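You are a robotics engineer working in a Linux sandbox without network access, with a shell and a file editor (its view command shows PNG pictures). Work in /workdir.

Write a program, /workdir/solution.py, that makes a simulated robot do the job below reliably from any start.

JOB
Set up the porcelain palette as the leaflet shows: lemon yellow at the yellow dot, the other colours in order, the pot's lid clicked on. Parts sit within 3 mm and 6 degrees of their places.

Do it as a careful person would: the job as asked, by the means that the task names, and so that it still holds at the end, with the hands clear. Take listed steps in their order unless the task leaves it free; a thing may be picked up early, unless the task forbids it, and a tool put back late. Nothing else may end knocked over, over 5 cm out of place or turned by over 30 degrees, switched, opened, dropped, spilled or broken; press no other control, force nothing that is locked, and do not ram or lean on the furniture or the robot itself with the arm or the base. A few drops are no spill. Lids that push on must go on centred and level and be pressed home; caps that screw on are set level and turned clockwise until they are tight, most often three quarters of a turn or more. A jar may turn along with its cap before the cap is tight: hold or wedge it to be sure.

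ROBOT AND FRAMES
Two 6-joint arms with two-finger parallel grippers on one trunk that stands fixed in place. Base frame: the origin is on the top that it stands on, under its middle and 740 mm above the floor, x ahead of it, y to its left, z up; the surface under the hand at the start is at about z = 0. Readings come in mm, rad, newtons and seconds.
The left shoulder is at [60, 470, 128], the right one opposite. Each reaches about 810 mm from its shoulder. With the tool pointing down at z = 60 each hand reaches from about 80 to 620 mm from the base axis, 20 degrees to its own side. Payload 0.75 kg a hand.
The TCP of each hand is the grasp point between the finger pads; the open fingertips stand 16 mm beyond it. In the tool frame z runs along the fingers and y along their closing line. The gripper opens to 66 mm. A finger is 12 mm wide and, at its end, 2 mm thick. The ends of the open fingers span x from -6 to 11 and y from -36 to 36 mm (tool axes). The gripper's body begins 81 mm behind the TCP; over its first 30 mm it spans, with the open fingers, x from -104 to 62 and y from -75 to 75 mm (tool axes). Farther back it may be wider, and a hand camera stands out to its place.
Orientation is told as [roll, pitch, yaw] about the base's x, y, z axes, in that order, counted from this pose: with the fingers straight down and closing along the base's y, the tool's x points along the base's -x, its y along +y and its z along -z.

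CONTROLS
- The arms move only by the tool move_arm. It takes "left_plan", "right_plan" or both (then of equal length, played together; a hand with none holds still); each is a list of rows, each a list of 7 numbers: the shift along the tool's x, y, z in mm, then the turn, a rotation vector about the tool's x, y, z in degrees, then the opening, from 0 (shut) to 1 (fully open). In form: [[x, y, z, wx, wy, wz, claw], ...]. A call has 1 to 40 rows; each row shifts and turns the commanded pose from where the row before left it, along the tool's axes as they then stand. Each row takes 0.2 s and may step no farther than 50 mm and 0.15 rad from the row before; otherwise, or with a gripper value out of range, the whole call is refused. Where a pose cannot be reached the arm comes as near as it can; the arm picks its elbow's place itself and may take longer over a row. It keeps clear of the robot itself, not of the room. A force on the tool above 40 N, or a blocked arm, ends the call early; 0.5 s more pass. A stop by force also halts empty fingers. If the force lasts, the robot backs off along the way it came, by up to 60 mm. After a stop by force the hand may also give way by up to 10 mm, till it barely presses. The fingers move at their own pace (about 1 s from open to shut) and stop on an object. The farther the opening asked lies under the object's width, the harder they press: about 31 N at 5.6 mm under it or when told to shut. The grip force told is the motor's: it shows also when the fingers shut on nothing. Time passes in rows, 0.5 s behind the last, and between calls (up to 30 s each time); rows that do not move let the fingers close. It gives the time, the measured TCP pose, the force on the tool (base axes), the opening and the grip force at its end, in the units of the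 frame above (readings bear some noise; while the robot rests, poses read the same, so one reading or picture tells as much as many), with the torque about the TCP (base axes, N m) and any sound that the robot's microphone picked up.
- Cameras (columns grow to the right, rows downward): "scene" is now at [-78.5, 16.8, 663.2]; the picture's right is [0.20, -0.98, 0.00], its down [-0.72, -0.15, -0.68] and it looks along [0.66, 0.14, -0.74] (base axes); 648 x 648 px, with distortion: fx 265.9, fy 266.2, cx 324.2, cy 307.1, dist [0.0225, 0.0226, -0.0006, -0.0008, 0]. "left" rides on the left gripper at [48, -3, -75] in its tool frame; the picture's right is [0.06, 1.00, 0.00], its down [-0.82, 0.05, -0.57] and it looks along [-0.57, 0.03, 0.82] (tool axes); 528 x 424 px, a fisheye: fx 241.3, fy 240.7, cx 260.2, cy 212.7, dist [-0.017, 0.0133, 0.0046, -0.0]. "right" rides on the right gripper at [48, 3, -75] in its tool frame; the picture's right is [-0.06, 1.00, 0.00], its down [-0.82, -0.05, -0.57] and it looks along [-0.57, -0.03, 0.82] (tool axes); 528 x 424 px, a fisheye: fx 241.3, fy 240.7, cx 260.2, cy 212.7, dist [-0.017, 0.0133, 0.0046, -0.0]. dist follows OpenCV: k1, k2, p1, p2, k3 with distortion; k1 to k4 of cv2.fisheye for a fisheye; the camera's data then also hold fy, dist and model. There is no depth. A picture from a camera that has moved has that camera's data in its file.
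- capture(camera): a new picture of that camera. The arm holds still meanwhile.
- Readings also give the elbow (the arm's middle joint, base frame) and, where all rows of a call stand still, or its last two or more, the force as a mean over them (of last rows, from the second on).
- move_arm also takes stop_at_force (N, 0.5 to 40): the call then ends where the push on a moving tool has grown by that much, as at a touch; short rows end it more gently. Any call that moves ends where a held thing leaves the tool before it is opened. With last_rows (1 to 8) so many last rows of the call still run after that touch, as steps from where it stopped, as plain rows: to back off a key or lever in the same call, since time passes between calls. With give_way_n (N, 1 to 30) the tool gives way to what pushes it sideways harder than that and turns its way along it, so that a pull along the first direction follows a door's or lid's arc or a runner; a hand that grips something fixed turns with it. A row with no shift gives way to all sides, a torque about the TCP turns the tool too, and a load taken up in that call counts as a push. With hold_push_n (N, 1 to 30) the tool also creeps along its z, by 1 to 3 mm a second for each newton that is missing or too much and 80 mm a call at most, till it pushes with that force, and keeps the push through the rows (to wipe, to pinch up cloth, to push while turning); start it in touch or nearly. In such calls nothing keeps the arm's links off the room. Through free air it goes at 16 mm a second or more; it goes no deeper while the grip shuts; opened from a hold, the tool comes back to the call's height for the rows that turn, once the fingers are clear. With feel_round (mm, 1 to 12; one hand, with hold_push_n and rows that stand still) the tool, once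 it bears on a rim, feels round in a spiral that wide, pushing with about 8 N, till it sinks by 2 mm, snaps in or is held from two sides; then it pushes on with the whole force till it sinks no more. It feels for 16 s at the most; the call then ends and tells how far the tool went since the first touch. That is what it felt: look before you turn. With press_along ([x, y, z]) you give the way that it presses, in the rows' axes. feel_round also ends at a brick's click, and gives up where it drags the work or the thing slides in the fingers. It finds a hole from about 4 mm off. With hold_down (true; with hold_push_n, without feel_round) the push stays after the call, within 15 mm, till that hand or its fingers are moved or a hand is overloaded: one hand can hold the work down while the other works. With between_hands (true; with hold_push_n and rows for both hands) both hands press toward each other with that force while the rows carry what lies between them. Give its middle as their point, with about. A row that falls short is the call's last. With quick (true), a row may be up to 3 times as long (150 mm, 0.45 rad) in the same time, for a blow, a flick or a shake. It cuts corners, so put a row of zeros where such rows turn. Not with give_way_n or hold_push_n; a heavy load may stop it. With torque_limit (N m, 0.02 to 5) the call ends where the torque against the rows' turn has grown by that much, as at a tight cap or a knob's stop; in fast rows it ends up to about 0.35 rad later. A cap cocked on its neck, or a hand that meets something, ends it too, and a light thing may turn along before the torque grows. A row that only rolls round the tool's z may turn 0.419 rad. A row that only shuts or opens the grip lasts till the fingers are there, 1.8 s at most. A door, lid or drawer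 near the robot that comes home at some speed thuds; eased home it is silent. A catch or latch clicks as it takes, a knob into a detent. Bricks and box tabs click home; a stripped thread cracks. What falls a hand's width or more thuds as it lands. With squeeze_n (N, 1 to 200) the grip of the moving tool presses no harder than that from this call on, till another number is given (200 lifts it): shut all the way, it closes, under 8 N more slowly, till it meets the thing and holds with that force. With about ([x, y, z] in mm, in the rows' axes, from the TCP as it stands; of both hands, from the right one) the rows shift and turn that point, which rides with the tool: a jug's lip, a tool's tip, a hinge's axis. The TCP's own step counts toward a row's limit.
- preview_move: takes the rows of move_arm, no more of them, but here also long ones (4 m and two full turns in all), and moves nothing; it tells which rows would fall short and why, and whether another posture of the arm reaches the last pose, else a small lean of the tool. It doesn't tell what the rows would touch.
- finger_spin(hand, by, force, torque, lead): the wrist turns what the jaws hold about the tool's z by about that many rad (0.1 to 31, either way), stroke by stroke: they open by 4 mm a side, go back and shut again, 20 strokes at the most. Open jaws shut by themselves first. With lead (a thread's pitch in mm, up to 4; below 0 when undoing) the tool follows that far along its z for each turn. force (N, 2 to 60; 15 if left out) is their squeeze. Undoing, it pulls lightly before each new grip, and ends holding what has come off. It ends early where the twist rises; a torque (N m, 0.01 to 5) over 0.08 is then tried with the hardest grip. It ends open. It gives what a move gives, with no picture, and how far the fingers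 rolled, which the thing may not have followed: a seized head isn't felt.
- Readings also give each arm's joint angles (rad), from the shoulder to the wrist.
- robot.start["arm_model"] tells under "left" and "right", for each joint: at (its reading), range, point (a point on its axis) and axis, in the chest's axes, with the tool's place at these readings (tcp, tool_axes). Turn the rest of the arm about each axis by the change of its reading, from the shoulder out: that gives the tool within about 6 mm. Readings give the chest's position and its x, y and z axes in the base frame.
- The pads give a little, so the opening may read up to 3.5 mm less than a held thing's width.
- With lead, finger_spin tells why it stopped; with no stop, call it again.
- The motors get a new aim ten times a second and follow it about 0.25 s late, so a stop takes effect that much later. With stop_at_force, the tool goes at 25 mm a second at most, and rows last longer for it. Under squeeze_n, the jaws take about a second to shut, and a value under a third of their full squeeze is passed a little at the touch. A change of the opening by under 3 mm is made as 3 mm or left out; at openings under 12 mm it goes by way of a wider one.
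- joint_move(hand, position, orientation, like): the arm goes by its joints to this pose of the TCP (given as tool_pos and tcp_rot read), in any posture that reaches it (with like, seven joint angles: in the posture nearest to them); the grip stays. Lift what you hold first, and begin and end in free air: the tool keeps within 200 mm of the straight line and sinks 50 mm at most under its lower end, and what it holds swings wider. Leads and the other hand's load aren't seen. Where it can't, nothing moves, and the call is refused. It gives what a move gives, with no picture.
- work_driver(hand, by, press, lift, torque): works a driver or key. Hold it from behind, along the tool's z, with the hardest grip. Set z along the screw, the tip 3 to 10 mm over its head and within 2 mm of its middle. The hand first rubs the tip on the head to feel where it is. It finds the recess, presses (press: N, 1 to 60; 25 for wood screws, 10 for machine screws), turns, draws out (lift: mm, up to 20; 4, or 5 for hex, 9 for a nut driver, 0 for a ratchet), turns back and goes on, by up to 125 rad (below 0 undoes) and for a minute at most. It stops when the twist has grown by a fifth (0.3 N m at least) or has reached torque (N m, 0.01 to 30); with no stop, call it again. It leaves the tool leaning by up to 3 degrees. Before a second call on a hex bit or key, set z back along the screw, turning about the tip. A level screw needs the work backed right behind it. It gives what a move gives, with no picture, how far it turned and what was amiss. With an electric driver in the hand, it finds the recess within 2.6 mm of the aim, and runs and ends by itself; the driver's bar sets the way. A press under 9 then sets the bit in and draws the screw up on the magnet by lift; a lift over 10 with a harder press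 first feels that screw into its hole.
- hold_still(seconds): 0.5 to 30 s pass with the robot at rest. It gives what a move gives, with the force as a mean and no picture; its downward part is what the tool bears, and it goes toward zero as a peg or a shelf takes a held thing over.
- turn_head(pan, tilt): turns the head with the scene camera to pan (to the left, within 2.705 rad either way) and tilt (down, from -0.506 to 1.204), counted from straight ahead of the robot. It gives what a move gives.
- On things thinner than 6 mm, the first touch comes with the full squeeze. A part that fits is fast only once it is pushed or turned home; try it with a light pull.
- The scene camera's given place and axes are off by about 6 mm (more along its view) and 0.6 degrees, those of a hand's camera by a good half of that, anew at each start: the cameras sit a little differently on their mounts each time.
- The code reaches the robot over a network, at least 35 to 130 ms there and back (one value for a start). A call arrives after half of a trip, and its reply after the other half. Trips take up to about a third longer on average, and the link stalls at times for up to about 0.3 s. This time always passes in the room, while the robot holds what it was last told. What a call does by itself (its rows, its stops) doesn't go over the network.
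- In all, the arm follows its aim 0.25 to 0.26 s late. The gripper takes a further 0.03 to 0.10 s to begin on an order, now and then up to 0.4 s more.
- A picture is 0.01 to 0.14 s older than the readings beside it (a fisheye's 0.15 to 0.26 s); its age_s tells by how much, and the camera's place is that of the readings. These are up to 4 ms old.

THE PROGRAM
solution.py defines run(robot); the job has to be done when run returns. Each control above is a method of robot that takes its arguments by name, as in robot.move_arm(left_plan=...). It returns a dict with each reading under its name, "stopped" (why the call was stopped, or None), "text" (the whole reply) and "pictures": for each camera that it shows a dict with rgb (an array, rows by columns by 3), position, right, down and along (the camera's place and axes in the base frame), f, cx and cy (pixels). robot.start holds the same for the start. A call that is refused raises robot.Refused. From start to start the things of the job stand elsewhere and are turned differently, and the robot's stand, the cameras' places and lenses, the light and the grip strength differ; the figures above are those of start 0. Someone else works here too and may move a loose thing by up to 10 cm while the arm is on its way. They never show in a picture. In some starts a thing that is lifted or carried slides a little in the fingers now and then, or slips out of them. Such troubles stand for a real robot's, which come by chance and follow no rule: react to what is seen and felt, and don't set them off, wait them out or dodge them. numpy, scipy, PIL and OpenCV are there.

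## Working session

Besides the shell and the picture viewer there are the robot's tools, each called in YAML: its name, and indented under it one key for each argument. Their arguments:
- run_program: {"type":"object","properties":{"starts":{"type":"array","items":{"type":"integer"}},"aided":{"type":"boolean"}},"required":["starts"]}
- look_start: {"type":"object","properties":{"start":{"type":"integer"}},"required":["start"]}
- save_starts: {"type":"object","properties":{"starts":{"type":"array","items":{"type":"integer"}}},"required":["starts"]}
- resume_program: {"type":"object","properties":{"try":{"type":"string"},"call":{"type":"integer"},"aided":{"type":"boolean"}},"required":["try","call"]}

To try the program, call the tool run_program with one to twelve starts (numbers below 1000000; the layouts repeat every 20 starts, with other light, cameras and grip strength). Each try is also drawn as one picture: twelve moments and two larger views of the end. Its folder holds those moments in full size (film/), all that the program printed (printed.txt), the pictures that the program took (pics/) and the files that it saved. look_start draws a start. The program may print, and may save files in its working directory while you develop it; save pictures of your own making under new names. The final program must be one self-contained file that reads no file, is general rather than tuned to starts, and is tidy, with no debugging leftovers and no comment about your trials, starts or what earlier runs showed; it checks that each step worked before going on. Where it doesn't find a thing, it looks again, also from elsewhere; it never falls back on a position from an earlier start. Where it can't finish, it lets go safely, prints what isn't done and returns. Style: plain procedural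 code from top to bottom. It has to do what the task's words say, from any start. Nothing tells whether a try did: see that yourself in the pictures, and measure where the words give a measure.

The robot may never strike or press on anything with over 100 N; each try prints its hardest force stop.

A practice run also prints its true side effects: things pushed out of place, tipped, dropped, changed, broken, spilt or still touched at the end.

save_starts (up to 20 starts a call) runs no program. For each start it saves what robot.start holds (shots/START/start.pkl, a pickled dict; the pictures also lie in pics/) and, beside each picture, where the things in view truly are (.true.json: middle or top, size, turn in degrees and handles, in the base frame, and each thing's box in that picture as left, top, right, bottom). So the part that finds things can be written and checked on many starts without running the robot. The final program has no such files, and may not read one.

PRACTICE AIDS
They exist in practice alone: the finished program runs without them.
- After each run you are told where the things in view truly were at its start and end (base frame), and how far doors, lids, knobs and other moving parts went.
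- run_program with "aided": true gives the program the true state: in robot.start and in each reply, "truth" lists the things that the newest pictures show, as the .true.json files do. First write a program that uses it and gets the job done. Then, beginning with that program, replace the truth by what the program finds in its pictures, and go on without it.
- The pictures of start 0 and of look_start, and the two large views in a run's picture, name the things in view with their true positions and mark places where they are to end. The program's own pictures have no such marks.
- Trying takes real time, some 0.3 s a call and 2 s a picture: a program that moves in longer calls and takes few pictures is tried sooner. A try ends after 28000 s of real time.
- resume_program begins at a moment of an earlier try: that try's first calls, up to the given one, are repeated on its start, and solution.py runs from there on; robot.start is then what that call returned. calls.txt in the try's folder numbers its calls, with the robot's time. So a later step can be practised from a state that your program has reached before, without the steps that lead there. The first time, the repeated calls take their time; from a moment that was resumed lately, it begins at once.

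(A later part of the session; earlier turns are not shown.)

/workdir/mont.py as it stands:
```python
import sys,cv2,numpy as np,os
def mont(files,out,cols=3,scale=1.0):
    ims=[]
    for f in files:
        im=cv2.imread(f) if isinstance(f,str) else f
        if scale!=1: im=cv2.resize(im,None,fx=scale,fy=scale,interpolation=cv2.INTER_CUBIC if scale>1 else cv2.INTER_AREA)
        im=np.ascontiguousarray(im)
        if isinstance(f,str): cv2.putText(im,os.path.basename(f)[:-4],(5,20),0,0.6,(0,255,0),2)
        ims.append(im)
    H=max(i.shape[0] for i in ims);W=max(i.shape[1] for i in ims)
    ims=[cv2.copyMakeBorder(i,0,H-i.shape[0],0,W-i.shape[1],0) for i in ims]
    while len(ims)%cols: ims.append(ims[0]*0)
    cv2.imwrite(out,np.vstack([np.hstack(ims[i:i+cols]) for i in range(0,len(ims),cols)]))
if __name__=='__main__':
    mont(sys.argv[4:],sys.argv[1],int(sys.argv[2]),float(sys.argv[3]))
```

```bash
cd /workdir && ls && cat build.sh && wc -l p[0-9]_*.py && cat p0_geom.py p1_vis.py p2_models.py
```

```text
build.sh
cal.py
dev.py
devlog.py
exp.py
exp2.py
fingers.pkl
mont.py
p0_geom.py
p1_vis.py
p2_models.py
p3_find.py
p4_motion.py
p5_plan.py
p6_job.py
pics
plot.py
runs
seated.pkl
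sheet.py
shots
solution.py
start0
t1.py
t10.py
t11.py
t12.py
t13.py
t14.py
t15.py
t16.py
t17.py
t18.py
t19.py
t2.py
t20.py
t3.py
t4.py
t5.py
t6.py
t7.py
t8.py
t9.py
tail.py
v
cat p[0-9]_*.py "$@" > solution.py
   58 p0_geom.py
  137 p1_vis.py
  153 p2_models.py
  146 p3_find.py
  220 p4_motion.py
  119 p5_plan.py
  378 p6_job.py
 1211 total
import cv2
import numpy as np
from scipy.ndimage import map_coordinates
from scipy.optimize import linear_sum_assignment
from scipy.spatial.transform import Rotation

inv = np.linalg.inv
norm = np.linalg.norm
DOWN = np.diag([-1.0, 1.0, -1.0, 1.0])


def frame(rotation, position):
    pose = np.eye(4)
    pose[:3, :3], pose[:3, 3] = rotation, position
    return pose


def shift(x=0.0, y=0.0, z=0.0):
    return frame(np.eye(3), (x, y, z))


def twist(step):
    """Pose from a shift (mm) and a rotation vector (degrees)."""
    return frame(cv2.Rodrigues(np.radians(np.array(step[3:], float)))[0], step[:3])


def untwist(pose):
    return np.r_[pose[:3, 3], Rotation.from_matrix(pose[:3, :3]).as_rotvec(degrees=True)]


def flat(x, y, z, yaw):
    return twist([x, y, z, 0, 0, yaw])


def yaw_of(pose):
    return np.degrees(np.arctan2(pose[1, 0] - pose[0, 1], pose[0, 0] + pose[1, 1]))


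def upright(pose):
    return flat(*pose[:3, 3], yaw_of(pose))


def tilt_of(pose):
    return np.degrees(np.arccos(np.clip(pose[2, 2], -1, 1)))


def wrap(angle, period=360.0):
    return (angle + period / 2) % period - period / 2


def unit(angle):
    return np.array([np.cos(np.radians(angle)), np.sin(np.radians(angle))])


def carry(pose, points):
    return points @ pose[:3, :3].T + pose[:3, 3]


# ---------------------------------------------------------------- pictures and edge fitting

def make_view(picture):
    """A picture with its lens, its nominal pose and the channels that edges are sought in."""
    rgb = cv2.GaussianBlur(np.asarray(picture["rgb"], np.float32), (0, 0), 0.7)
    axes = np.array([picture["right"], picture["down"], picture["along"]], float).T
    rows, columns = np.indices(rgb.shape[:2])
    free = (columns > 3) & (columns < rgb.shape[1] - 4) & (rows > 3) & (rows < rgb.shape[0] - 4)
    if picture["model"] == "fisheye":
        free &= np.hypot(columns - picture["cx"], rows - picture["cy"]) < 1.05 * picture["f"]
    view = {key: picture[key] for key in ("f", "fy", "cx", "cy", "dist", "model")}
    white = np.percentile(rgb[free], 96, axis=0)
    view.update(rgb=rgb, free=free, white=white, pose=frame(Rotation.from_matrix(axes).as_matrix(), picture["position"]))
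    return view


def project(view, points):
    """Pixels of points that are given in the camera's frame."""
    x, y, z = points[..., 0], points[..., 1], points[..., 2]
    k = view["dist"]
    if view["model"] == "fisheye":
        radius = np.hypot(x, y) + 1e-9
        angle = np.arctan2(radius, z)
        square = angle * angle
        scale = angle * (1 + square * (k[0] + square * (k[1] + square * (k[2] + square * k[3])))) / radius
        u, v = x * scale, y * scale
    else:
        x, y = x / np.maximum(z, 1e-3), y / np.maximum(z, 1e-3)
        square = x * x + y * y
        scale = 1 + square * (k[0] + square * (k[1] + square * k[4]))
        u = x * scale + 2 * k[2] * x * y + k[3] * (square + 2 * x * x)
        v = y * scale + 2 * k[3] * x * y + k[2] * (square + 2 * y * y)
    return np.stack([view["f"] * u + view["cx"], view["fy"] * v + view["cy"]], -1)


def pixels_at(image, pixels):
    """Bilinear samples of an image at an (n, m, 2) array of pixels."""
    pixels = np.clip(pixels, -1e4, 1e4).astype(np.float32)
    return cv2.remap(image, pixels, None, cv2.INTER_LINEAR, borderMode=cv2.BORDER_REPLICATE)


def is_free(free, pixels):
    columns = np.clip(np.rint(pixels[..., 0]), 0, free.shape[1] - 1).astype(int)
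    rows = np.clip(np.rint(pixels[..., 1]), 0, free.shape[0] - 1).astype(int)
    return free[rows, columns]


def line_edge(start, end, count, trim=0.0):
    """Edge samples (point, tangent); seen from above, the channel is higher to the right of the tangent."""
    start, end = np.array(start, float), np.array(end, float)
    length = norm(end - start)
    tangent = (end - start) / length
    points = start + np.linspace(trim, length - trim, count)[:, None] * tangent
    return np.hstack([points, np.tile(tangent, (count, 1))])


def ring_edge(centre, radius, z, count, outward):
    """Edge samples on a level circle; outward is +1 where the channel is higher outside."""
    cos, sin = unit((np.arange(count) + 0.5) * 360 / count)
    return np.c_[centre[0] + radius * cos, centre[1] + radius * sin, np.full(count, float(z)),
                 -sin * outward, cos * outward, np.zeros(count)]


def facing(edges, eye):
    """Which level edges have the eye on their higher side."""
    return (eye[0] - edges[:, 0]) * edges[:, 4] - (eye[1] - edges[:, 1]) * edges[:, 3] > 0


def edge_pixels(view, pose, edges):
    """Pixels of edge samples and the unit normals toward their higher side."""
    pixels = project(view, carry(pose, edges[:, :3]))
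    tangent = project(view, carry(pose, edges[:, :3] + 0.1 * edges[:, 3:6])) - pixels
    tangent /= norm(tangent, axis=1)[:, None] + 1e-12
    return pixels, np.c_[-tangent[:, 1], tangent[:, 0]]


def seek_edges(channel, pixels, normals, reach, least):
    """Offset along each normal to the best rising edge within reach, and whether there is one."""
    steps = np.arange(-reach - 1, reach + 1.01, 0.5)
    line = pixels[:, None] + normals[:, None] * steps[None, :, None]
    across = np.c_[-normals[:, 1], normals[:, 0]][:, None]
    profile = sum(pixels_at(channel, line + across * side) for side in (-1.5, 0, 1.5)) / 3
    slope = profile[:, 2:] - profile[:, :-2]
    before, peak, after, steps = slope[:, :-2], slope[:, 1:-1], slope[:, 2:], steps[2:-2]
    merit = peak * (peak >= before) * (peak >= after) * (peak > least) / (1 + (steps / reach) ** 2)
    at = np.arange(len(pixels)), merit.argmax(1)
    bend = np.minimum(before[at] - 2 * peak[at] + after[at], -1e-6)
    return steps[at[1]] + np.clip(0.25 * (before[at] - after[at]) / bend, -0.5, 0.5), merit[at] > 0


def fit_edges(view, channel, model, pose, spread, reaches, free=None, least=2.0):
    """Refine a model's pose in the camera's frame; spread (mm, degrees) says how far the guess may be off.

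    Gives the pose, the number of samples that lie on an edge and the number of samples in view.
    """
    free = view["free"] if free is None else free
    guess, swell = pose, 0.0
    stiffness = 1 / np.r_[spread, 0.3] ** 2
    nudges = [twist(0.01 * row) for row in np.eye(6)]
    for reach in reaches:
        edges = model(inv(pose)[:3, 3])
        pixels, normals = edge_pixels(view, pose, edges)
        shown = is_free(free, pixels)
        if shown.sum() < 8:
            return guess, 0, 1
        edges, pixels, normals = edges[shown], pixels[shown], normals[shown]
        offsets, found = seek_edges(channel, pixels, normals, reach, least)
        target = pixels + normals * offsets[:, None]
        slopes = [((project(view, carry(pose @ nudge, edges[:, :3])) - pixels) * normals).sum(1) / 0.01
                  for nudge in nudges]
        jacobian = np.c_[np.array(slopes).T, np.ones(len(edges))]
        for scale in (reach / 2, reach / 4, reach / 5):
            miss = ((target - project(view, carry(pose, edges[:, :3]))) * normals).sum(1) - swell
            weight = found / (1 + (miss / scale) ** 2) / max(1.0, reach / 3) ** 2
            pull = jacobian.T @ (weight * miss) - stiffness * np.r_[untwist(inv(guess) @ pose), swell]
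            step = np.linalg.solve(jacobian.T @ (jacobian * weight[:, None]) + np.diag(stiffness), pull)
            pose, swell = pose @ twist(step[:6]), swell + step[6]
    return pose, int((found & (abs(miss) < 0.9)).sum()), len(edges)


def best_guesses(view, channel, edges, poses, blur, count, free=None):
    """The poses at which a model's edges best agree with the blurred picture."""
    free = view["free"] if free is None else free
    soft = cv2.GaussianBlur(channel, (0, 0), blur)
    slope = np.dstack([cv2.Sobel(soft, -1, 1, 0), cv2.Sobel(soft, -1, 0, 1)])
    size = norm(slope, axis=2, keepdims=True)
    slope *= free[..., None] / (size + np.percentile(size, 75) + 1e-3)
    poses = np.array(poses)
    ends = [project(view, np.einsum("kij,nj->kni", poses[:, :3, :3], points) + poses[:, None, :3, 3])
            for points in (edges[:, :3], edges[:, :3] + 0.1 * edges[:, 3:6])]
    tangent = ends[1] - ends[0]
    tangent /= norm(tangent, axis=2, keepdims=True) + 1e-12
    seen = pixels_at(slope.astype(np.float32), ends[0])
    merit = (seen[..., 1] * tangent[..., 0] - seen[..., 0] * tangent[..., 1]).sum(1)
    return list(poses[np.argsort(-merit)[:count]])


# ---------------------------------------------------------------- shapes

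FLOOR, RIB_TOP, TRAY = 8.0, 13.2, 4.0
POCKET_RADIUS, CORNER, HALF_PLATE = 75.0, 100.9, 127.7
SLOPE = np.tan(np.radians(15))
HEIGHT = dict(well=20.0, cup=20.0, pot=44.0, lid=11.5)
RADIUS = dict(cup=21.8, pot=25.0, lid=28.0)
PAINTS = {"lemon yellow": (1.06, 1.0, 0.22), "ochre": (0.85, 0.64, 0.23), "orange": (1.02, 0.5, 0.16),
          "scarlet": (0.87, 0.14, 0.17), "rose": (1.02, 0.59, 0.77), "violet": (0.56, 0.27, 0.8),
          "ultramarine": (0.2, 0.32, 0.87), "turquoise": (0.18, 0.84, 0.91), "sap green": (0.29, 0.61, 0.21),
          "burnt sienna": (0.57, 0.29, 0.21), "slate grey": (0.62, 0.66, 0.74), "lamp black": (0.19, 0.18, 0.2)}


def list_parts():
    """The parts in the leaflet's order, each with its seat in the palette's frame; the dot lies toward -x."""
    parts = [dict(name=name, kind="well", colour=colour,
                  seat=flat(*POCKET_RADIUS * unit(180 - 30 * k), FLOOR, 90 - 30 * k))
             for k, (name, colour) in enumerate(PAINTS.items())]
    parts += [dict(name=f"cup {k + 1}", kind="cup", colour=(0.78, 0.77, 0.78),
                   seat=flat(*CORNER * 2 ** 0.5 * unit(45 + 90 * k), FLOOR, 0)) for k in range(4)]
    parts.append(dict(name="pot", kind="pot", colour=(0.27, 0.43, 0.6), seat=shift(z=FLOOR)))
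    parts.append(dict(name="lid", kind="lid", colour=(0.42, 0.65, 0.87), seat=shift(z=FLOOR + 39)))
    return [dict(part, pose=None, known=False, placed=False, misses=[]) for part in parts]


def well_corners(inset=0.0):
    """Outline of a paint well, anticlockwise; its wide end lies toward +y."""
    end = 25.0 - inset
    middle = 18.1 - inset / np.cos(np.radians(15))
    narrow, wide = middle - end * SLOPE, middle + end * SLOPE
    return np.array([(narrow, -end), (wide, end), (-wide, end), (-narrow, -end)])


def outline(kind, z):
    corners = well_corners() if kind == "well" else RADIUS[kind] * unit(np.arange(0, 360, 22.5)).T
    return np.c_[corners, np.full(len(corners), z)]


def outside(kind, points):
    """How far points, in a part's frame, lie outside its outline as seen from above."""
    x, y = points[..., 0], points[..., 1]
    if kind == "well":
        return np.maximum(abs(y) - 25.0, (abs(x) - 18.1 - y * SLOPE) * np.cos(np.radians(15)))
    return np.hypot(x, y) - RADIUS[kind]


def loop_edge(corners, z, outward, spacing, trim):
    """Edge samples round an anticlockwise polygon."""
    sides = []
    for start, end in zip(corners, np.roll(corners, -1, 0)):
        start, end = (start, end)[::outward]
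        sides.append(line_edge([*start, z], [*end, z], int((norm(end - start) - 2 * trim) / spacing) + 1, trim))
    return np.vstack(sides)


def rib_outline():
    """Both sides of all the palette's blue ribs, at their top."""
    edges = []
    for apothem, outward in ((46.3, -1), (49.6, 1), (100.4, -1), (103.6, 1)):
        corners = unit(15 + 30 * np.arange(12)).T * apothem / np.cos(np.radians(15))
        edges.append(loop_edge(corners, RIB_TOP, outward, 4.5, 5))
    for angle in range(15, 360, 30):
        spoke = np.vstack([line_edge([56, -1.6, RIB_TOP], [98, -1.6, RIB_TOP], 9),
                           line_edge([98, 1.6, RIB_TOP], [56, 1.6, RIB_TOP], 9)])
        edges.append(move_edges(flat(0, 0, 0, angle), spoke))
    edges += [ring_edge((0, 0), 25.4, RIB_TOP, 32, -1), ring_edge((0, 0), 28.6, RIB_TOP, 32, 1)]
    for x in (-CORNER, CORNER):
        for y in (-CORNER, CORNER):
            edges += [ring_edge((x, y), 22.4, RIB_TOP, 28, -1), ring_edge((x, y), 25.4, RIB_TOP, 28, 1)]
    return np.vstack(edges)


def move_edges(pose, edges):
    return np.c_[carry(pose, edges[:, :3]), edges[:, 3:6] @ pose[:3, :3].T]


RIBS = rib_outline()
PLATE = loop_edge(HALF_PLATE * np.array([(1, -1), (1, 1), (-1, 1), (-1, -1)]), FLOOR, -1, 8, 25)
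WELL_OUTSIDE = loop_edge(well_corners(), 20, -1, 3.5, 3)
WELL_INSIDE = loop_edge(well_corners(2.1), 20, 1, 3.5, 3)


def part_edges(kind, eye):
    """The edges of a part that show from an eye in its frame."""
    if kind == "well":
        inside = WELL_INSIDE.copy()
        inside[~facing(inside, eye), 2] -= 3.3
        return np.vstack([WELL_OUTSIDE, inside])
    radius, height = RADIUS[kind], HEIGHT[kind]
    top = ring_edge((0, 0), radius, height, 48, -1)
    near = ~facing(top, eye)
    edges = [top[~near], ring_edge((0, 0), radius - 0.6, 0, 48, -1)[near]]
    if kind != "lid":
        edges.append(ring_edge((0, 0), radius - 2.2, height, 48, 1)[near])
    if norm(eye[:2]) > radius + 10:
        for side in (-1, 1):
            x, y = radius * unit(np.degrees(np.arctan2(eye[1], eye[0]) + side * np.arccos(radius / norm(eye[:2]))))
            edges.append(line_edge(*[(x, y, height), (x, y, 0)][::side], int(height / 5), 2))
    return np.vstack(edges)


def palette_edges(placed, eye):
    """The edges of the palette and of the wells in it that the placed parts leave in view."""
    ribs = RIBS.copy()
    ribs[facing(ribs, eye), 2] = FLOOR
    edges = [ribs, PLATE[facing(PLATE, eye)]]
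    for part in placed:
        if part["kind"] == "well":
            own = part_edges("well", carry(inv(part["seat"]), eye))
            edges.append(move_edges(part["seat"], own[len(WELL_OUTSIDE)::2]))
    edges = np.vstack(edges)
    rays = (eye - edges[:, :3]) / np.maximum(eye[2] - edges[:, 2:3], 1.0)
    for part in placed:
        hidden = np.zeros(len(edges), bool)
        for z in np.arange(part["seat"][2, 3] + HEIGHT[part["kind"]], RIB_TOP, -7.0):
            rise = z - edges[:, 2:3]
            crossing = carry(inv(part["seat"]), edges[:, :3] + rays * rise)
            hidden |= (outside(part["kind"], crossing) < 1.5) & (rise[:, 0] > 4)
        edges, rays = edges[~hidden], rays[~hidden]
    return edges


def channel_of(kind, rgb):
    """The mix of colours in which a kind of part stands out."""
    return 1.5 * (rgb[..., 2] - rgb[..., 0]) if kind in ("pot", "lid") else rgb.min(-1)


def finger_outline(opening, side):
    """One finger's silhouette in the tool's frame, from its knuckle over its tip and back along its pad."""
    points = np.array([(21, 90, -25), (18.9, 10.6, -25), (8.1, 1, 16.3), (8.1, 0, 16.3), (-1.7, 0, 16.3),
                       (-14, 0, -57), (-19, 0, -90), (21, 90, -90)])
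    return (points + (0, opening / 2 + 0.7, 0)) * (1, side, 1)


def finger_edges(opening):
    edges = []
    for side in (-1, 1):
        points = finger_outline(opening, side)
        for first, count, trim in ((1, 14, 4), (3, 4, 2.5), (4, 16, 5)):
            edges.append(line_edge(*points[first:first + 2][::side], count, trim))
    return np.vstack(edges)


def blank(view, free, outline, margin):
    """Take a closed outline, given in the camera's frame, out of a mask of free pixels."""
    dense = np.linspace(outline, np.roll(outline, -1, 0), 8, endpoint=False).transpose(1, 0, 2).reshape(-1, 3)
    polygon = np.rint(np.clip(project(view, dense), -2000, 2000)).astype(np.int32)
    cover = np.zeros(free.shape, np.uint8)
    cv2.fillPoly(cover, [polygon], 1)
    cv2.polylines(cover, [polygon], True, 1, 2 * margin + 1)
    return free & (cover == 0)
```

```bash
cd /workdir && cat p3_find.py p4_motion.py
```

```text
# ---------------------------------------------------------------- finding things

GRAIN = 2.0


def grid_of(left, right, near, far, z):
    """Points of a level plane, GRAIN apart, with x along the columns and y along the rows."""
    xs, ys = np.meshgrid(np.arange(near, far + 0.1, GRAIN), np.arange(right, left + 0.1, GRAIN))
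    return np.dstack([xs, ys, np.full(xs.shape, float(z))])


def colours_at(view, points):
    """The colours that a view shows at an (n, m, 3) array of points, and where it shows any."""
    pixels = project(view, carry(inv(view["pose"]), points))
    return pixels_at(view["rgb"], pixels), is_free(view["free"], pixels)


def likeness(image, shown, stencil, mask):
    """Normalised correlation of the shown parts of an image with a stencil, less where much is hidden."""
    def spread(values, kernel):
        return cv2.filter2D((values * shown).astype(np.float32), -1, (kernel / mask.sum()).astype(np.float32),
                            borderType=cv2.BORDER_CONSTANT)

    stencil = (stencil - stencil[mask].mean()) / stencil[mask].std() * mask
    share = np.maximum(spread(1, mask), 0.01)
    mean = spread(image, mask) / share
    variance = np.maximum(spread(image ** 2, mask) / share - mean ** 2, 0)
    return (spread(image, stencil) - mean * spread(1, stencil)) / np.sqrt((variance + 25) * np.maximum(share, 0.75))


def sharpened(image):
    return image - cv2.GaussianBlur(image, (0, 0), 5 / GRAIN)


def shape_scores(view, kind, area, floor):
    """For each point of an area: how much it looks like a kind of part, at which yaw, and its colour.

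    From near by a part is known by its rim; from the head a round one shows as a blob.
    """
    by_rim = kind == "well" or (view["model"] == "fisheye" and kind != "lid")
    rgb, shown = colours_at(view, grid_of(*area, floor + HEIGHT[kind] * (1.0 if by_rim else 0.5)))
    patch = grid_of(42, -42, -42, 42, 0)
    yaws = np.arange(0, 360, 12 if kind == "well" else 360)
    gaps = [outside(kind, carry(flat(0, 0, 0, -yaw), patch)) for yaw in yaws]
    image = channel_of(kind, rgb)
    if by_rim:
        image = sharpened(np.log(np.maximum(image, 0) + 30) * 150)
        scores = [likeness(image, shown, sharpened(np.exp(-((gap + 0.5) / 2.8) ** 2)), abs(gap + 3) < 9) / 0.65
                  for gap in gaps]
    else:
        scores = [likeness(image, shown, np.clip(-gaps[0] / 4, -1, 1), gaps[0] < 12) / 0.88]
    sample = abs(gaps[0] + 3) < 2.5 if by_rim and kind != "well" else abs(patch).max(2) < 9
    sums = cv2.filter2D(np.dstack([rgb, np.ones_like(image)]) * shown[..., None], -1, np.float32(sample))
    return np.max(scores, 0), yaws[np.argmax(scores, 0)], sums[..., :3] / np.maximum(sums[..., 3:], 1) / view["white"]


def colour_miss(seen, colour):
    """How far colours are from a paint's, which may lie in the shade."""
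    colour = np.array(colour)
    light = np.clip(seen @ colour / (colour @ colour), 0.55, 1.3)
    return norm(seen / light[..., None] - colour, axis=-1) + 0.15 * abs(1 - light)


def find_parts(view, parts, area, floor, expected, taken):
    """The poses of those of the parts that a view shows in an area, by name; expected places are favoured."""
    places, found = grid_of(*area, 0)[..., :2], {}
    vacant = np.ones(places.shape[:2], bool)
    for pose in taken:
        vacant &= norm(places - pose[:2, 3], axis=2) > 26
    for kind in ("well", "lid", "pot", "cup"):
        sought = [part for part in parts if part["kind"] == kind]
        if not sought:
            continue
        shape, yaws, colours = shape_scores(view, kind, area, floor)
        merits = {part["name"]: shape - 1.5 * colour_miss(colours, part["colour"]) for part in sought}
        for name in set(merits) & set(expected):
            merits[name] += 0.1 - np.minimum(norm(places - expected[name][:2, 3], axis=2) / 400, 0.25)
        while merits:
            name = max(merits, key=lambda name: (merits[name] * vacant).max())
            merit = merits.pop(name) * vacant
            at = np.unravel_index(merit.argmax(), merit.shape)
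            if merit[at] < LEAST_MERIT[kind]:
                break
            found[name] = flat(*places[at], floor, yaws[at])
            MERIT[name] = merit[at]
            vacant &= norm(places - places[at], axis=2) > 33
    return found


MERIT = {}
LEAST_MERIT = dict(well=0.4, lid=0.62, pot=0.4, cup=0.55)


def scatter(span, yaws=(0,), heights=(0,)):
    """Small level shifts and turns to try round a guess."""
    steps = np.linspace(-span, span, 2 * int(span / 1.5) + 1)
    return [flat(x, y, z, yaw) for x in steps for y in steps for z in heights for yaw in yaws]


def locate(view, channel, model, guess, trials, spread, free=None):
    """Fit a model at a guessed pose (base frame) and the best of some trials round it.

    Gives its pose, the number of its edge samples that are found and their share of those in view.
    """
    guesses = [inv(view["pose"]) @ guess]
    if trials:
        edges = model(inv(guesses[0])[:3, 3])
        guesses += best_guesses(view, channel, edges[::1 + len(edges) // 250], guesses[0] @ trials, 1.5, 5, free)
    fits = [fit_edges(view, channel, model, pose, spread, (7, 5, 4, 3, 2, 2), free) for pose in guesses]
    pose, hits, shown = max(fits, key=lambda fit: fit[1])
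    return view["pose"] @ pose, hits, hits / shown


def locate_part(view, kind, guess, trials, spread):
    spread = spread if kind == "well" else [*spread[:5], 0.01]
    return locate(view, channel_of(kind, view["rgb"]), lambda eye: part_edges(kind, eye), guess, trials, spread)


def locate_palette(view, placed, guess, trials, spread, free=None):
    return locate(view, view["rgb"].min(2), lambda eye: palette_edges(placed, eye), guess, trials, spread, free)


def find_palette(view, placed):
    """The palette's pose with its yellow dot toward -x, or None."""
    grid, patch = grid_of(450, -450, 60, 640, FLOOR), grid_of(150, -150, -150, 150, 0)
    rgb, shown = colours_at(view, grid)
    yaws, scores = np.arange(-45, 45, 6), []
    for yaw in yaws:
        local = abs(carry(flat(0, 0, 0, -yaw), patch)[..., :2])
        gap = local.max(2) - HALF_PLATE
        rings = np.exp(-((norm(local - CORNER, axis=2) - 24) / 4) ** 2)
        scores.append(likeness(rgb.min(2), shown, np.clip(-gap / 4, -1, 1) - 2 * rings,
                               (gap < 14) & (norm(local, axis=2) > 112)))
    turn, *at = np.unravel_index(np.argmax(scores), np.shape(scores))
    guess = flat(*grid[tuple(at)][:2], 0, yaws[turn])
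    pose, hits, share = locate_palette(view, placed, guess, scatter(6, (-3, 0, 3)), [3, 3, 2, 0.3, 0.3, 3])
    turned = [pose @ flat(0, 0, 0, yaw) for yaw in range(0, 360, 90)]
    dots = [colours_at(view, carry(pose, grid_of(6, -6, -124, -110, FLOOR)))[0] / view["white"] for pose in turned]
    yellow = [(dot[..., :2].min(2) - dot[..., 2]).max() for dot in dots]
    MERIT['pal'] = (np.max(scores), hits, share, np.round(yellow, 2))
    pose = turned[np.argmax(yellow)]
    if share < 0.4 or max(yellow) < 0.15:
        return None
    return flat(*pose[:2, 3], 0, yaw_of(pose))


# ---------------------------------------------------------------- arms

JOINTS = [0, 1, 3, 4, 5, 6]
FULL_OPENING = 66.0
STIFFNESS = np.array([70.0, 280.0, 200.0, 100.0, 150.0, 25.0]) * 1000
DITHER = np.array([0.006, 0.020, 0.012, 0.005, 0.007, 0.008])


def make_arm(robot, name):
    model = robot.start["arm_model"][name]
    chest = np.array(robot.start["chest position"])
    axes = np.array(model["axis"])[JOINTS]
    arm = dict(robot=robot, name=name, at=np.array(model["at"])[JOINTS], range=np.array(model["range"])[JOINTS],
               axis=axes / norm(axes, axis=1)[:, None], point=np.array(model["point"])[JOINTS] + chest,
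               home=frame(Rotation.from_matrix(np.transpose(model["tool_axes"])).as_matrix(), model["tcp"] + chest),
               sag=np.zeros(6), opening=FULL_OPENING, offsets=[], parked=False, part=None)
    take_readings(arm, robot.start)
    arm["aim"] = arm["read"]
    return arm


def forward(arm, joints):
    """The tool's pose and its Jacobian at these joint angles."""
    pose, axes, points = np.eye(4), [], []
    for axis, point, angle in zip(arm["axis"], arm["point"], joints - arm["at"]):
        axes.append(pose[:3, :3] @ axis)
        points.append(carry(pose, point))
        rotation = cv2.Rodrigues(axis * angle)[0]
        pose = pose @ frame(rotation, point - rotation @ point)
    pose = pose @ arm["home"]
    return pose, np.vstack([np.cross(axes, pose[:3, 3] - np.array(points)).T, np.transpose(axes)])


def solve(arm, goal, joints):
    """Joint angles for a tool pose, sought from a posture near by."""
    for _ in range(40):
        pose, jacobian = forward(arm, joints)
        turn = Rotation.from_matrix(goal[:3, :3] @ pose[:3, :3].T).as_rotvec()
        step = np.linalg.lstsq(jacobian, np.r_[goal[:3, 3] - pose[:3, 3], turn], rcond=None)[0]
        joints = joints + step * min(1.0, 0.3 / (abs(step).max() + 1e-12))
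        if abs(step).max() < 1e-5:
            break
    return joints


def posture(arm, goal):
    """Joint angles for a tool pose in the usual posture: elbow up, wrist unflipped."""
    wrist = carry(goal, np.array([0, 0, -200.0])) - arm["point"][1]
    heading = np.degrees(np.arctan2(wrist[1], wrist[0]))
    roll = np.radians(wrap(yaw_of(goal @ DOWN) - heading))
    side = arm["axis"][0][2]
    return solve(arm, goal, np.array([side * np.radians(heading), 0.3, 1.4, 0.0, 1.5, -side * roll]))


def take_readings(arm, reply):
    name = arm["name"]
    turn = Rotation.from_euler("xyz", reply[name + "_tcp_rot"]).as_matrix()
    arm["read"] = frame(turn, reply[name + "_tool_pos"]) @ DOWN
    arm["joints"] = solve(arm, arm["read"], np.array(reply[name + "_joint angles"])[JOINTS])
    arm["width"] = reply[name + "_grip_width"]
    arm["reply"] = reply


def rows_to(start, poses, claw):
    """Rows through poses and the pose they end at; they are rounded as the robot rounds them, so nothing adds up."""
    rows = []
    for pose in poses:
        step = np.round(untwist(inv(start) @ pose), 1)
        rows.append([*map(float, step), claw])
        start = start @ twist(step)
    return rows, start


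def play(arm, poses, rest=0):
    """Send the commanded tool through these poses; a move that is cut short raises RuntimeError."""
    steps, claw = [arm["aim"]], arm["opening"] / FULL_OPENING
    for pose in poses:
        last, step = steps[-1], untwist(inv(steps[-1]) @ pose)
        count = int(max(1, np.ceil(max(norm(step[:3]) / 45, norm(step[3:]) / 8))))
        steps += [last @ twist(step * k / count) for k in range(1, count + 1)]
    rows, arm["aim"] = rows_to(steps[0], steps[1:], claw)
    rows += [[0.0] * 6 + [claw]] * rest
    arm["parked"] = False
    for first in range(0, len(rows), 40):
        reply = arm["robot"].move_arm(**{arm["name"] + "_plan": rows[first:first + 40]})
        take_readings(arm, reply)
        if reply["stopped"] or "out of reach" in reply["text"]:
            arm["aim"] = arm["read"]
            raise RuntimeError(reply["stopped"] or "out of reach")
    return reply


def sagged(arm, joints):
    """The pose to command so that the arm comes to rest at these joint angles."""
    return forward(arm, joints + arm["sag"])[0]


def route(arm, goals, stride=30.0, swing=8.0):
    """Commanded poses along straight lines through the goals, the wrist turning the way its range allows."""
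    poses, first = [], solve(arm, arm["aim"], arm["joints"])
    for goal in goals:
        last = posture(arm, goal) + arm["sag"]
        start, end = forward(arm, first)[0], forward(arm, last)[0]
        turned = [forward(arm, first + (last - first) * k)[0] for k in np.linspace(0, 1, 5)]
        turn = sum(norm(untwist(inv(a) @ b)[3:]) for a, b in zip(turned, turned[1:]))
        count = int(max(1, np.ceil(max(norm(end[:3, 3] - start[:3, 3]) / stride, turn / (0.95 * swing)))))
        poses += [frame(forward(arm, first + (last - first) * k)[0][:3, :3], (start + (end - start) * k)[:3, 3])
                  for k in np.arange(1, count + 1) / count]
        first = last
    return poses


def raised(pose, height):
    return shift(z=max(0.0, height - pose[2, 3])) @ pose


def way_to(arm, goal, height):
    """Up to a safe height, across, and down to a goal."""
    return route(arm, [raised(arm["read"], height), raised(goal, height), goal])


def can_reach(arm, goal, margin):
    """Whether the robot's own preview lets the tool come down to a goal, and somewhat nearer to its shoulder."""
    inward = (arm["point"][1] - goal[:3, 3]) * (1, 1, 0)
    poses = route(arm, [raised(goal, 170), shift(*inward * margin / norm(inward) - (0, 0, 5)) @ goal], 1000, 100)
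    reply = arm["robot"].preview_move(**{arm["name"] + "_plan": rows_to(arm["aim"], poses, 1.0)[0]})
    return "short" not in reply["text"]


def shake(arm, joints, count=10, size=1.0):
    """A dying wobble of all joints, which leaves them in the middle of their friction."""
    return [sagged(arm, joints + DITHER * size * (-1) ** (k // 2) * (1 - k / count)) for k in range(count)] + [
        sagged(arm, joints)]


def pressing(arm, goal, force):
    """Joint angles that make the soft arm, held up at a goal, push straight down with a force."""
    joints = solve(arm, goal, arm["joints"])
    return joints - forward(arm, joints)[1][2] * force / STIFFNESS


def circling(arm, goal, force, radius):
    """One lap round a goal and back to it, pushing down and wobbling all the way."""
    laps = [shift(*radius * min(1.0, k / 2, (16 - k) / 2) * unit(30 * k)) @ goal for k in range(1, 17)]
    return [sagged(arm, pressing(arm, pose, force) + 0.6 * DITHER * (-1) ** (k // 2)) for k, pose in enumerate(laps)]


def settle(arm, goal, within, tries, lead=(), size=1.0):
    """Bring the read pose to a goal in free air, learning how far the joints sag; gives the miss."""
    joints = posture(arm, goal)
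    for _ in range(tries):
        play(arm, list(lead) + shake(arm, joints, size=size), rest=1)
        lead = ()
        miss = arm["read"][:3, 3] - goal[:3, 3]
        gain = 0.8 if norm(miss) > 2 else 0.45
        arm["sag"] = np.clip(arm["sag"] + gain * np.clip(joints - arm["joints"], -0.03, 0.03), -0.08, 0.08)
        note("settle", miss, arm["sag"] * 1e3, joints)
        if norm(miss * (1, 1, 0.4)) < within:
            break
    return miss


def park(arm, yaw=0):
    """Wait high up beside the work; the last move, by the joints, makes the commanded pose known again."""
    if arm["parked"]:
        return
    goal = flat(330, arm["point"][1][1], 260, yaw) @ DOWN
    play(arm, route(arm, [raised(arm["read"], 110), goal], 44)[:-1])
    take_readings(arm, arm["robot"].joint_move(
        hand=arm["name"], position=goal[:3, 3].tolist(), orientation=[0, 0, np.radians(yaw)],
        like=np.insert(posture(arm, goal), 2, 0).tolist()))
    arm["aim"], arm["parked"] = goal, not yaw


def set_opening(arm, opening, rest=4):
    arm["opening"] = float(np.clip(opening, 0, FULL_OPENING))
    return play(arm, [], rest=rest)


def hand_view(arm):
    """A picture from the hand, placed by the readings, with the fingers masked."""
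    view = make_view(arm["robot"].capture(camera=arm["name"])["pictures"][arm["name"]])
    view["pose"] = arm["read"] @ arm["mount"]
    for side in (-1, 1):
        view["free"] = blank(view, view["free"], carry(inv(arm["mount"]), finger_outline(arm["width"], side)), 4)
    return view


def find_mount(arm):
    """Where the hand's camera really sits, from how the open fingers look, and how well they fit."""
    play(arm, [], rest=2)
    view = make_view(arm["robot"].capture(camera=arm["name"])["pictures"][arm["name"]])
    channel = np.minimum(view["rgb"].max(2), 110)
    edges, nominal = finger_edges(arm["width"]), inv(view["pose"]) @ arm["read"]
    grid = np.arange(-9, 9.1, 1.5)
    guesses = [nominal @ shift(x, y, z) for x in grid for y in grid for z in grid]
    fits = [fit_edges(view, channel, lambda eye: edges, guess, [3, 3, 3, 0.2, 0.2, 0.2], (5, 3, 2))
            for guess in best_guesses(view, channel, edges, guesses, 2.5, 3)]
    pose, hits, shown = max(fits, key=lambda fit: fit[1])
    return inv(pose), hits / shown


def calibrate_mount(arm):
    best = 0.0
    for yaw in (0, 50, -50):
        park(arm, yaw)
        mount, share = find_mount(arm)
        note("mount", mount[:3, 3], share)
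        if share >= best:
            arm["mount"], best = mount, share
        if best > 0.8:
            break


def offset_near(arm, pose):
    """How this arm's readings were last seen to differ from the survey near a pose."""
    near = sorted(arm["offsets"][::-1], key=lambda known: norm(known[0] - pose[:2, 3]) // 40)
    return shift(*near[0][1]) if near else np.eye(4)
```

```bash
cd /workdir && cat p5_plan.py; cat exp.py devlog.py dev.py
```

```text
# ---------------------------------------------------------------- choosing grips

BLOCKED = 100.0
BODY = np.array([(x, y, -81.0) for x in (-104, -62, -20, 20, 62) for y in (-75, -37, 0, 37, 75)])
TIP_HEIGHT = dict(well=9.5, cup=9.5, pot=30.0, lid=2.5)


def list_grips(kind):
    """Ways to hold a kind of part: the tool's pose in its frame, the width held, a cost, and if it can be seated so."""
    grips = []
    for yaw in range(0, 360, 90 if kind == "well" else 30):
        across = kind == "well" and yaw % 180 == 90
        width = 2 * RADIUS[kind] if kind != "well" else 39.0 if across else 50.0
        for lean in (0, 10, -10, 20, -20, -28):
            pose = flat(0, 0, TIP_HEIGHT[kind] + 4, yaw) @ DOWN @ twist([0, 0, 0, 0, lean, 0]) @ shift(-3, 0, -12.3)
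            grips.append(dict(pose=pose, width=width, cost=(lean / 20) ** 2 + 0.5 * across, seats=not across))
    return grips


def finger_room(tool, width, others):
    """The least gap between the closed fingers or the gripper's body and the other parts."""
    fingers = [(x, side * (width / 2 + thickness), z) for side in (-1, 1)
               for x, thickness, z in ((-2, 2, 16), (3, 2, 16), (8, 2, 16), (-4, 4, 4), (11, 4, 4),
                                       (-8, 9, -14), (16, 9, -14))]
    points = np.vstack([carry(tool, np.array(fingers, float)), carry(tool, BODY) - (0, 0, 12)])
    room = 30.0
    for kind, pose in others:
        if norm(pose[:2, 3] - tool[:2, 3]) < 170:
            local = carry(inv(pose), points)
            room = min(room, outside(kind, local)[local[:, 2] < HEIGHT[kind] + 2].min(initial=room))
    return room


def ramp(value, start, limit):
    share = max(0.0, (value - start) / (limit - start))
    return 3 * share ** 2 if share < 1 else BLOCKED


def strain(job, arm, tool):
    """How awkward a tool pose is: near the end of the reach or of the wrist's roll, the leaflet or the mast."""
    wrist = carry(tool, np.array([0, 0, -200.0])) - arm["point"][1]
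    roll = abs(wrap(yaw_of(tool @ DOWN) - np.degrees(np.arctan2(wrist[1], wrist[0]))))
    body = carry(tool, BODY)
    return (ramp(norm(wrist + (0, 0, 45)), 525, 592) + ramp(roll, 135, 166)
            + ramp((body[:, 0] - 0.5 * body[:, 2]).max() - job["leaflet"], -15, 10)
            + ramp(norm(body[:, :2], axis=1).min(), 80, 45) + ramp(body[:, 2].min(), 70, 45))


def spare_spot(job, others):
    """A free place on the table in front of the palette, within reach of both arms."""
    def badness(spot):
        edge = abs(carry(inv(job["palette"]), spot[:3, 3])[:2]).max() - HALF_PLATE
        crowd = min([norm(pose[:2, 3] - spot[:2, 3]) for _, pose in others] + [200])
        return ramp(edge, 60, 38) + ramp(crowd, 100, 65) + norm(spot[:2, 3] - (160, 0)) / 60

    return min((shift(x, y) for x in range(110, 200, 10) for y in range(-120, 121, 30)), key=badness)


def best_goal(job, arm, grip, goals, others):
    """The cost and the pose of the easiest of some places for a part that is held in a grip."""
    costs = [extra + strain(job, arm, goal @ grip["pose"]) for extra, goal in goals]
    costs = [cost + ramp(finger_room(goal @ grip["pose"], grip["width"], others), 14, 4) if cost < BLOCKED else cost
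             for cost, (_, goal) in zip(costs, goals)]
    return min(costs), goals[np.argmin(costs)][1]


def seats_of(job, part):
    """The poses in which a part may end; a round one may be turned at will."""
    return [(0.0, job["palette"] @ part["seat"] @ flat(0, 0, 0, yaw))
            for yaw in range(0, 360, 360 if part["kind"] == "well" else 30)]


def other_parts(job, part):
    """The kinds and surveyed poses of what the gripper has to keep clear of."""
    return [(other["kind"], job["palette"] @ other["seat"] if other["placed"] else other["pose"])
            for other in job["parts"] if other is not part and (other["placed"] or other["pose"] is not None)
            and (part["kind"], other["kind"]) != ("lid", "pot")]


def list_plans(job, part):
    """For each arm and grip, where the part had best be taken: to its seat or, for a new grip, to the table."""
    grips, others, plans = list_grips(part["kind"]), other_parts(job, part), []
    for arm in job["arms"]:
        for grip in grips:
            cost, goal = best_goal(job, arm, grip, seats_of(job, part), others)
            if grip["seats"] and cost < BLOCKED:
                plans.append(dict(arm=arm, grip=grip, goal=goal, cost=cost + grip["cost"], final=True))
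    spot = spare_spot(job, others)
    spots = [(3.0 + min([plan["cost"] + strain(job, plan["arm"], goal @ plan["grip"]["pose"]) for plan in plans],
                        default=BLOCKED), goal) for goal in (spot @ flat(0, 0, 0, yaw) for yaw in range(0, 360, 30))]
    for arm in job["arms"]:
        for grip in grips:
            cost, goal = best_goal(job, arm, grip, spots, others)
            plans.append(dict(arm=arm, grip=grip, goal=goal, cost=cost + grip["cost"], final=False))
    return plans


def choose_plan(job, plans, pose, others, margin):
    """The cheapest plan whose grip is free and within reach for a part at this pose."""
    def total(plan):
        arm, tool = plan["arm"], pose @ plan["grip"]["pose"]
        return (plan["cost"] + strain(job, arm, tool) + min(norm(untwist(inv(arm["read"]) @ tool)[3:]), 30) / 100
                + ramp(finger_room(tool, plan["grip"]["width"], others), 14, 4))

    for cost, plan in sorted(((total(plan), plan) for plan in plans), key=lambda pair: pair[0]):
        arm, grip = plan["arm"], plan["grip"]["pose"]
        if cost < BLOCKED and can_reach(arm, pose @ grip, margin) and can_reach(arm, plan["goal"] @ grip, 10):
            note("plan", arm["name"], round(cost, 2), plan["final"], untwist(DOWN @ grip)[3:])
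            return plan
    raise RuntimeError("no grip is free and within reach")


def clear_height(start, end, others):
    """How high the foot of what is carried has to be on its way."""
    line = np.linspace(start[:2, 3], end[:2, 3], 30)
    return 25 + max([RIB_TOP] + [pose[2, 3] + HEIGHT[kind] for kind, pose in others
                                 if norm(line - pose[:2, 3], axis=1).min() < 85])



def run(robot):
    job = dict(robot=robot, arms=[make_arm(robot, name) for name in ("right", "left")], parts=list_parts(), palette=None, leaflet=0.0)
    for arm in job["arms"]: calibrate_mount(arm)
    for part in job["parts"][-2:]:
        note("=====", part["name"])
        survey(job,part);plan=pick_up(job,part)
        if not plan['final']:
            set_down(job, plan["arm"], offset_near(plan["arm"], plan["goal"]) @ plan["goal"]);free_hands(job);plan=pick_up(job,part)
        try: put_in(job,part,plan)
        except RuntimeError as e: print(e)
        free_hands(job)
    part['placed']=False
    print(press_lid(job,part))
    free_hands(job)


import pickle as _pickle, time as _time
_LOG=[];_TXT=[];_CALLS=[0]
np.set_printoptions(precision=1,suppress=True,linewidth=200)
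def note(*a):
    _TXT.append(' '.join(f'{x:.2f}' if isinstance(x,float) else str(x) for x in a)); _LOG.append(('note',a))
_print=print
def print(*a):
    _print(*a); note('PRINT',*a)
_make_view=make_view
def make_view(p):
    v=_make_view(p); v['id']=len([l for l in _LOG if l[0]=='view']); _LOG.append(('view',{k:x for k,x in p.items() if k!='rgb'})); _TXT.append(f"#view {v['id']} call {_CALLS[0]}"); return v
_hand_view=hand_view
def hand_view(arm):
    v=_hand_view(arm); _LOG.append(('hand',v['id'],arm['name'],arm['read'],arm['mount'],arm['width'])); return v
_locate_part=locate_part
def locate_part(view,kind,guess,*a,**k):
    r=_locate_part(view,kind,guess,*a,**k); _LOG.append(('part',view['id'],kind,guess,r)); return r
_locate_palette=locate_palette
def locate_palette(view,placed,guess,*a,**k):
    r=_locate_palette(view,placed,guess,*a,**k); _LOG.append(('palette',view['id'],[p['name'] for p in placed],guess,r)); return r
class _Robot:
    def __init__(s,r): s.r=r; s.start=r.start; s.Refused=r.Refused
    def __getattr__(s,n):
        def f(**k):
            _CALLS[0]+=1; r=getattr(s.r,n)(**k)
            if n!='capture' and n!='preview_move':
                extra=[l for l in r['text'].split('\n') if not l.startswith(('time_s','left_','right_','chest','head pan','left joints allow','right joints allow','stops so far'))]
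                if extra or r['stopped']: note('TEXT',_CALLS[0],n,r['stopped'],extra)
            return r
        return f
_run=run
def run(robot):
    try: _run(_Robot(robot))
    finally:
        open('notes.txt','w').write('\n'.join(_TXT)+'\n'); _pickle.dump(_LOG,open('log.pkl','wb'))
import json,pickle,glob,sys,os,time
from mont import mont
for f in sorted(glob.glob('/workdir/p[0-9]_*.py')): exec(compile(open(f).read(),f,'exec'))
np.set_printoptions(precision=2,suppress=True,linewidth=170)
def load(path):
    c=json.load(open(path+'.json')); c['rgb']=cv2.imread(path+'.png')[:,:,::-1].copy(); return c
def draw(v,uv,s=3,col=(0,0,255),im=None,r=5):
    if im is None: im=cv2.resize(np.clip(v['rgb'],0,255).astype(np.uint8)[:,:,::-1],None,fx=s,fy=s,interpolation=cv2.INTER_CUBIC)
    for p in uv: cv2.circle(im,tuple(np.round(((p+.5)*s-.5)*4).astype(int)),r,col,-1,cv2.LINE_AA,2)
    return im
def geofit(items,model,g,free,reach=2,rounds=3,least=2.):
    """items: [view,channel,pose,freemask]; refines geometry g and poses."""
    from scipy.optimize import least_squares
    for _ in range(rounds):
        M=[]
        for it in items:
            v,ch,T=it[:3];eye=inv(T)[:3,3];E=model(g,eye,it);uv,n=edge_pixels(v,T,E);d,ok=seek_edges(ch,uv,n,reach,least);ok&=is_free(it[3],uv);M.append((eye,ok,uv+n*d[:,None],n))
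        def r1(gg,it,m,x): return (((project(it[0],carry(it[2]@twist(x),model(gg,m[0],it)[:,:3]))-m[2])*m[3]).sum(1))[m[1]]
        X=np.zeros((len(items),6))
        for k in range(6):
            H=np.eye(len(free))*1e-3;b=np.zeros(len(free));keep=[]
            for it,m,x in zip(items,M,X):
                r=r1(g,it,m,x);w=1/(1+(r/(reach/4))**2)
                A=np.array([(r1(g,it,m,x+e*1e-3)-r)/1e-3 for e in np.eye(6)]).T
                B=np.array([(r1({**g,f:g[f]+1e-3},it,m,x)-r)/1e-3 for f in free]).T
                pri=np.diag(1/np.array(it[4],float)**2); x0=untwist(inv(it[5])@it[2]@twist(x))
                Hi=inv(A.T@(A*w[:,None])+pri);C=A.T@(B*w[:,None]);a=A.T@(w*r)+pri@x0
                H+=B.T@(B*w[:,None])-C.T@Hi@C;b+=B.T@(w*r)-C.T@Hi@a;keep.append((Hi,C,a,r))
            dg=-np.linalg.solve(H,b)
            for f,d in zip(free,dg): g[f]+=d
            for x,(Hi,C,a,r) in zip(X,keep): x-=Hi@(a+C@dg)
        for it,x in zip(items,X): it[2]=it[2]@twist(x)
    r=np.concatenate([k[3] for k in keep])
    print({k:round(float(x),2) for k,x in g.items()},'med',np.median(abs(r)).round(3),'n',len(r),'sd',np.sqrt(np.diag(inv(H)))*.3)
def locate0(v,ch,model,T,span,spread,blur,step=1.5,yaws=(-4,0,4),free=None,thin=1):
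    r=np.arange(-span,span+.1,step)
    G=best_guesses(v,ch,model(inv(T)[:3,3])[::thin],[T@flat(a,b,0,c) for a in r for b in r for c in yaws],blur,5,free)
    return max((fit_edges(v,ch,model,p,spread,(7,5,4,3,2,2),free) for p in G),key=lambda f:f[1])
def view_of(l,base):
    v=make_view(base); v['rgb']=l[5].astype(np.float32); v['pose']=l[2]@l[3]
    for side in(-1,1): v['free']=blank(v,v['free'],carry(inv(l[3]),finger_outline(l[4],side)),4)
    return v
def crop(v,uv,s=3,half=80,r=4):
    c=np.clip(uv.mean(0).astype(int),half,(v['rgb'].shape[1]-half,v['rgb'].shape[0]-half))
    return draw(v,uv,s,r=r)[(c[1]-half)*s:(c[1]+half)*s,(c[0]-half)*s:(c[0]+half)*s]
def note(*a): pass
def open_run(name):
    d=glob.glob(f'/workdir/runs/{name}*')[0]; L=pickle.load(open(d+'/log.pkl','rb'))
    files=[f for f in sorted(glob.glob(d+'/pics/*.png'),key=lambda f:int(os.path.basename(f).split('_')[0])) if not os.path.basename(f).startswith('000')]
    V=[l[1] for l in L if l[0]=='view'];H={l[1]:l for l in L if l[0]=='hand'}
    assert len(V)==len(files),(len(V),len(files))
    def view(i):
        v=make_view(dict(V[i],rgb=cv2.imread(files[i])[:,:,::-1]))
        if i in H:
            _,_,name,read,mount,width=H[i];v['pose']=read@mount;v['read']=read;v['mount']=mount;v['width']=width
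            for side in(-1,1): v['free']=blank(v,v['free'],carry(inv(mount),finger_outline(width,side)),4)
        return v
    return L,view
def show(L,view,ids,s=2,half=110,cols=4,pal=False,out='v/a.png'):
    ims=[]
    for i in ids:
        v=view(i);uv=[]
        for l in L:
            if l[0]=='part' and l[1]==i:
                T=inv(v['pose'])@l[4][0];uv.append(edge_pixels(v,T,part_edges(l[2],inv(T)[:3,3]))[0])
        if half and uv: im=crop(v,np.vstack(uv),s,half,3)
        else: im=cv2.resize(draw(v,np.vstack(uv) if uv else [],1,r=2),None,fx=s*(2*half/528 if half else 1),fy=s*(2*half/528 if half else 1))
        im=np.ascontiguousarray(im);cv2.putText(im,str(i),(5,20),0,.7,(0,255,0),2);ims.append(im)
    mont(ims,out,cols)
```

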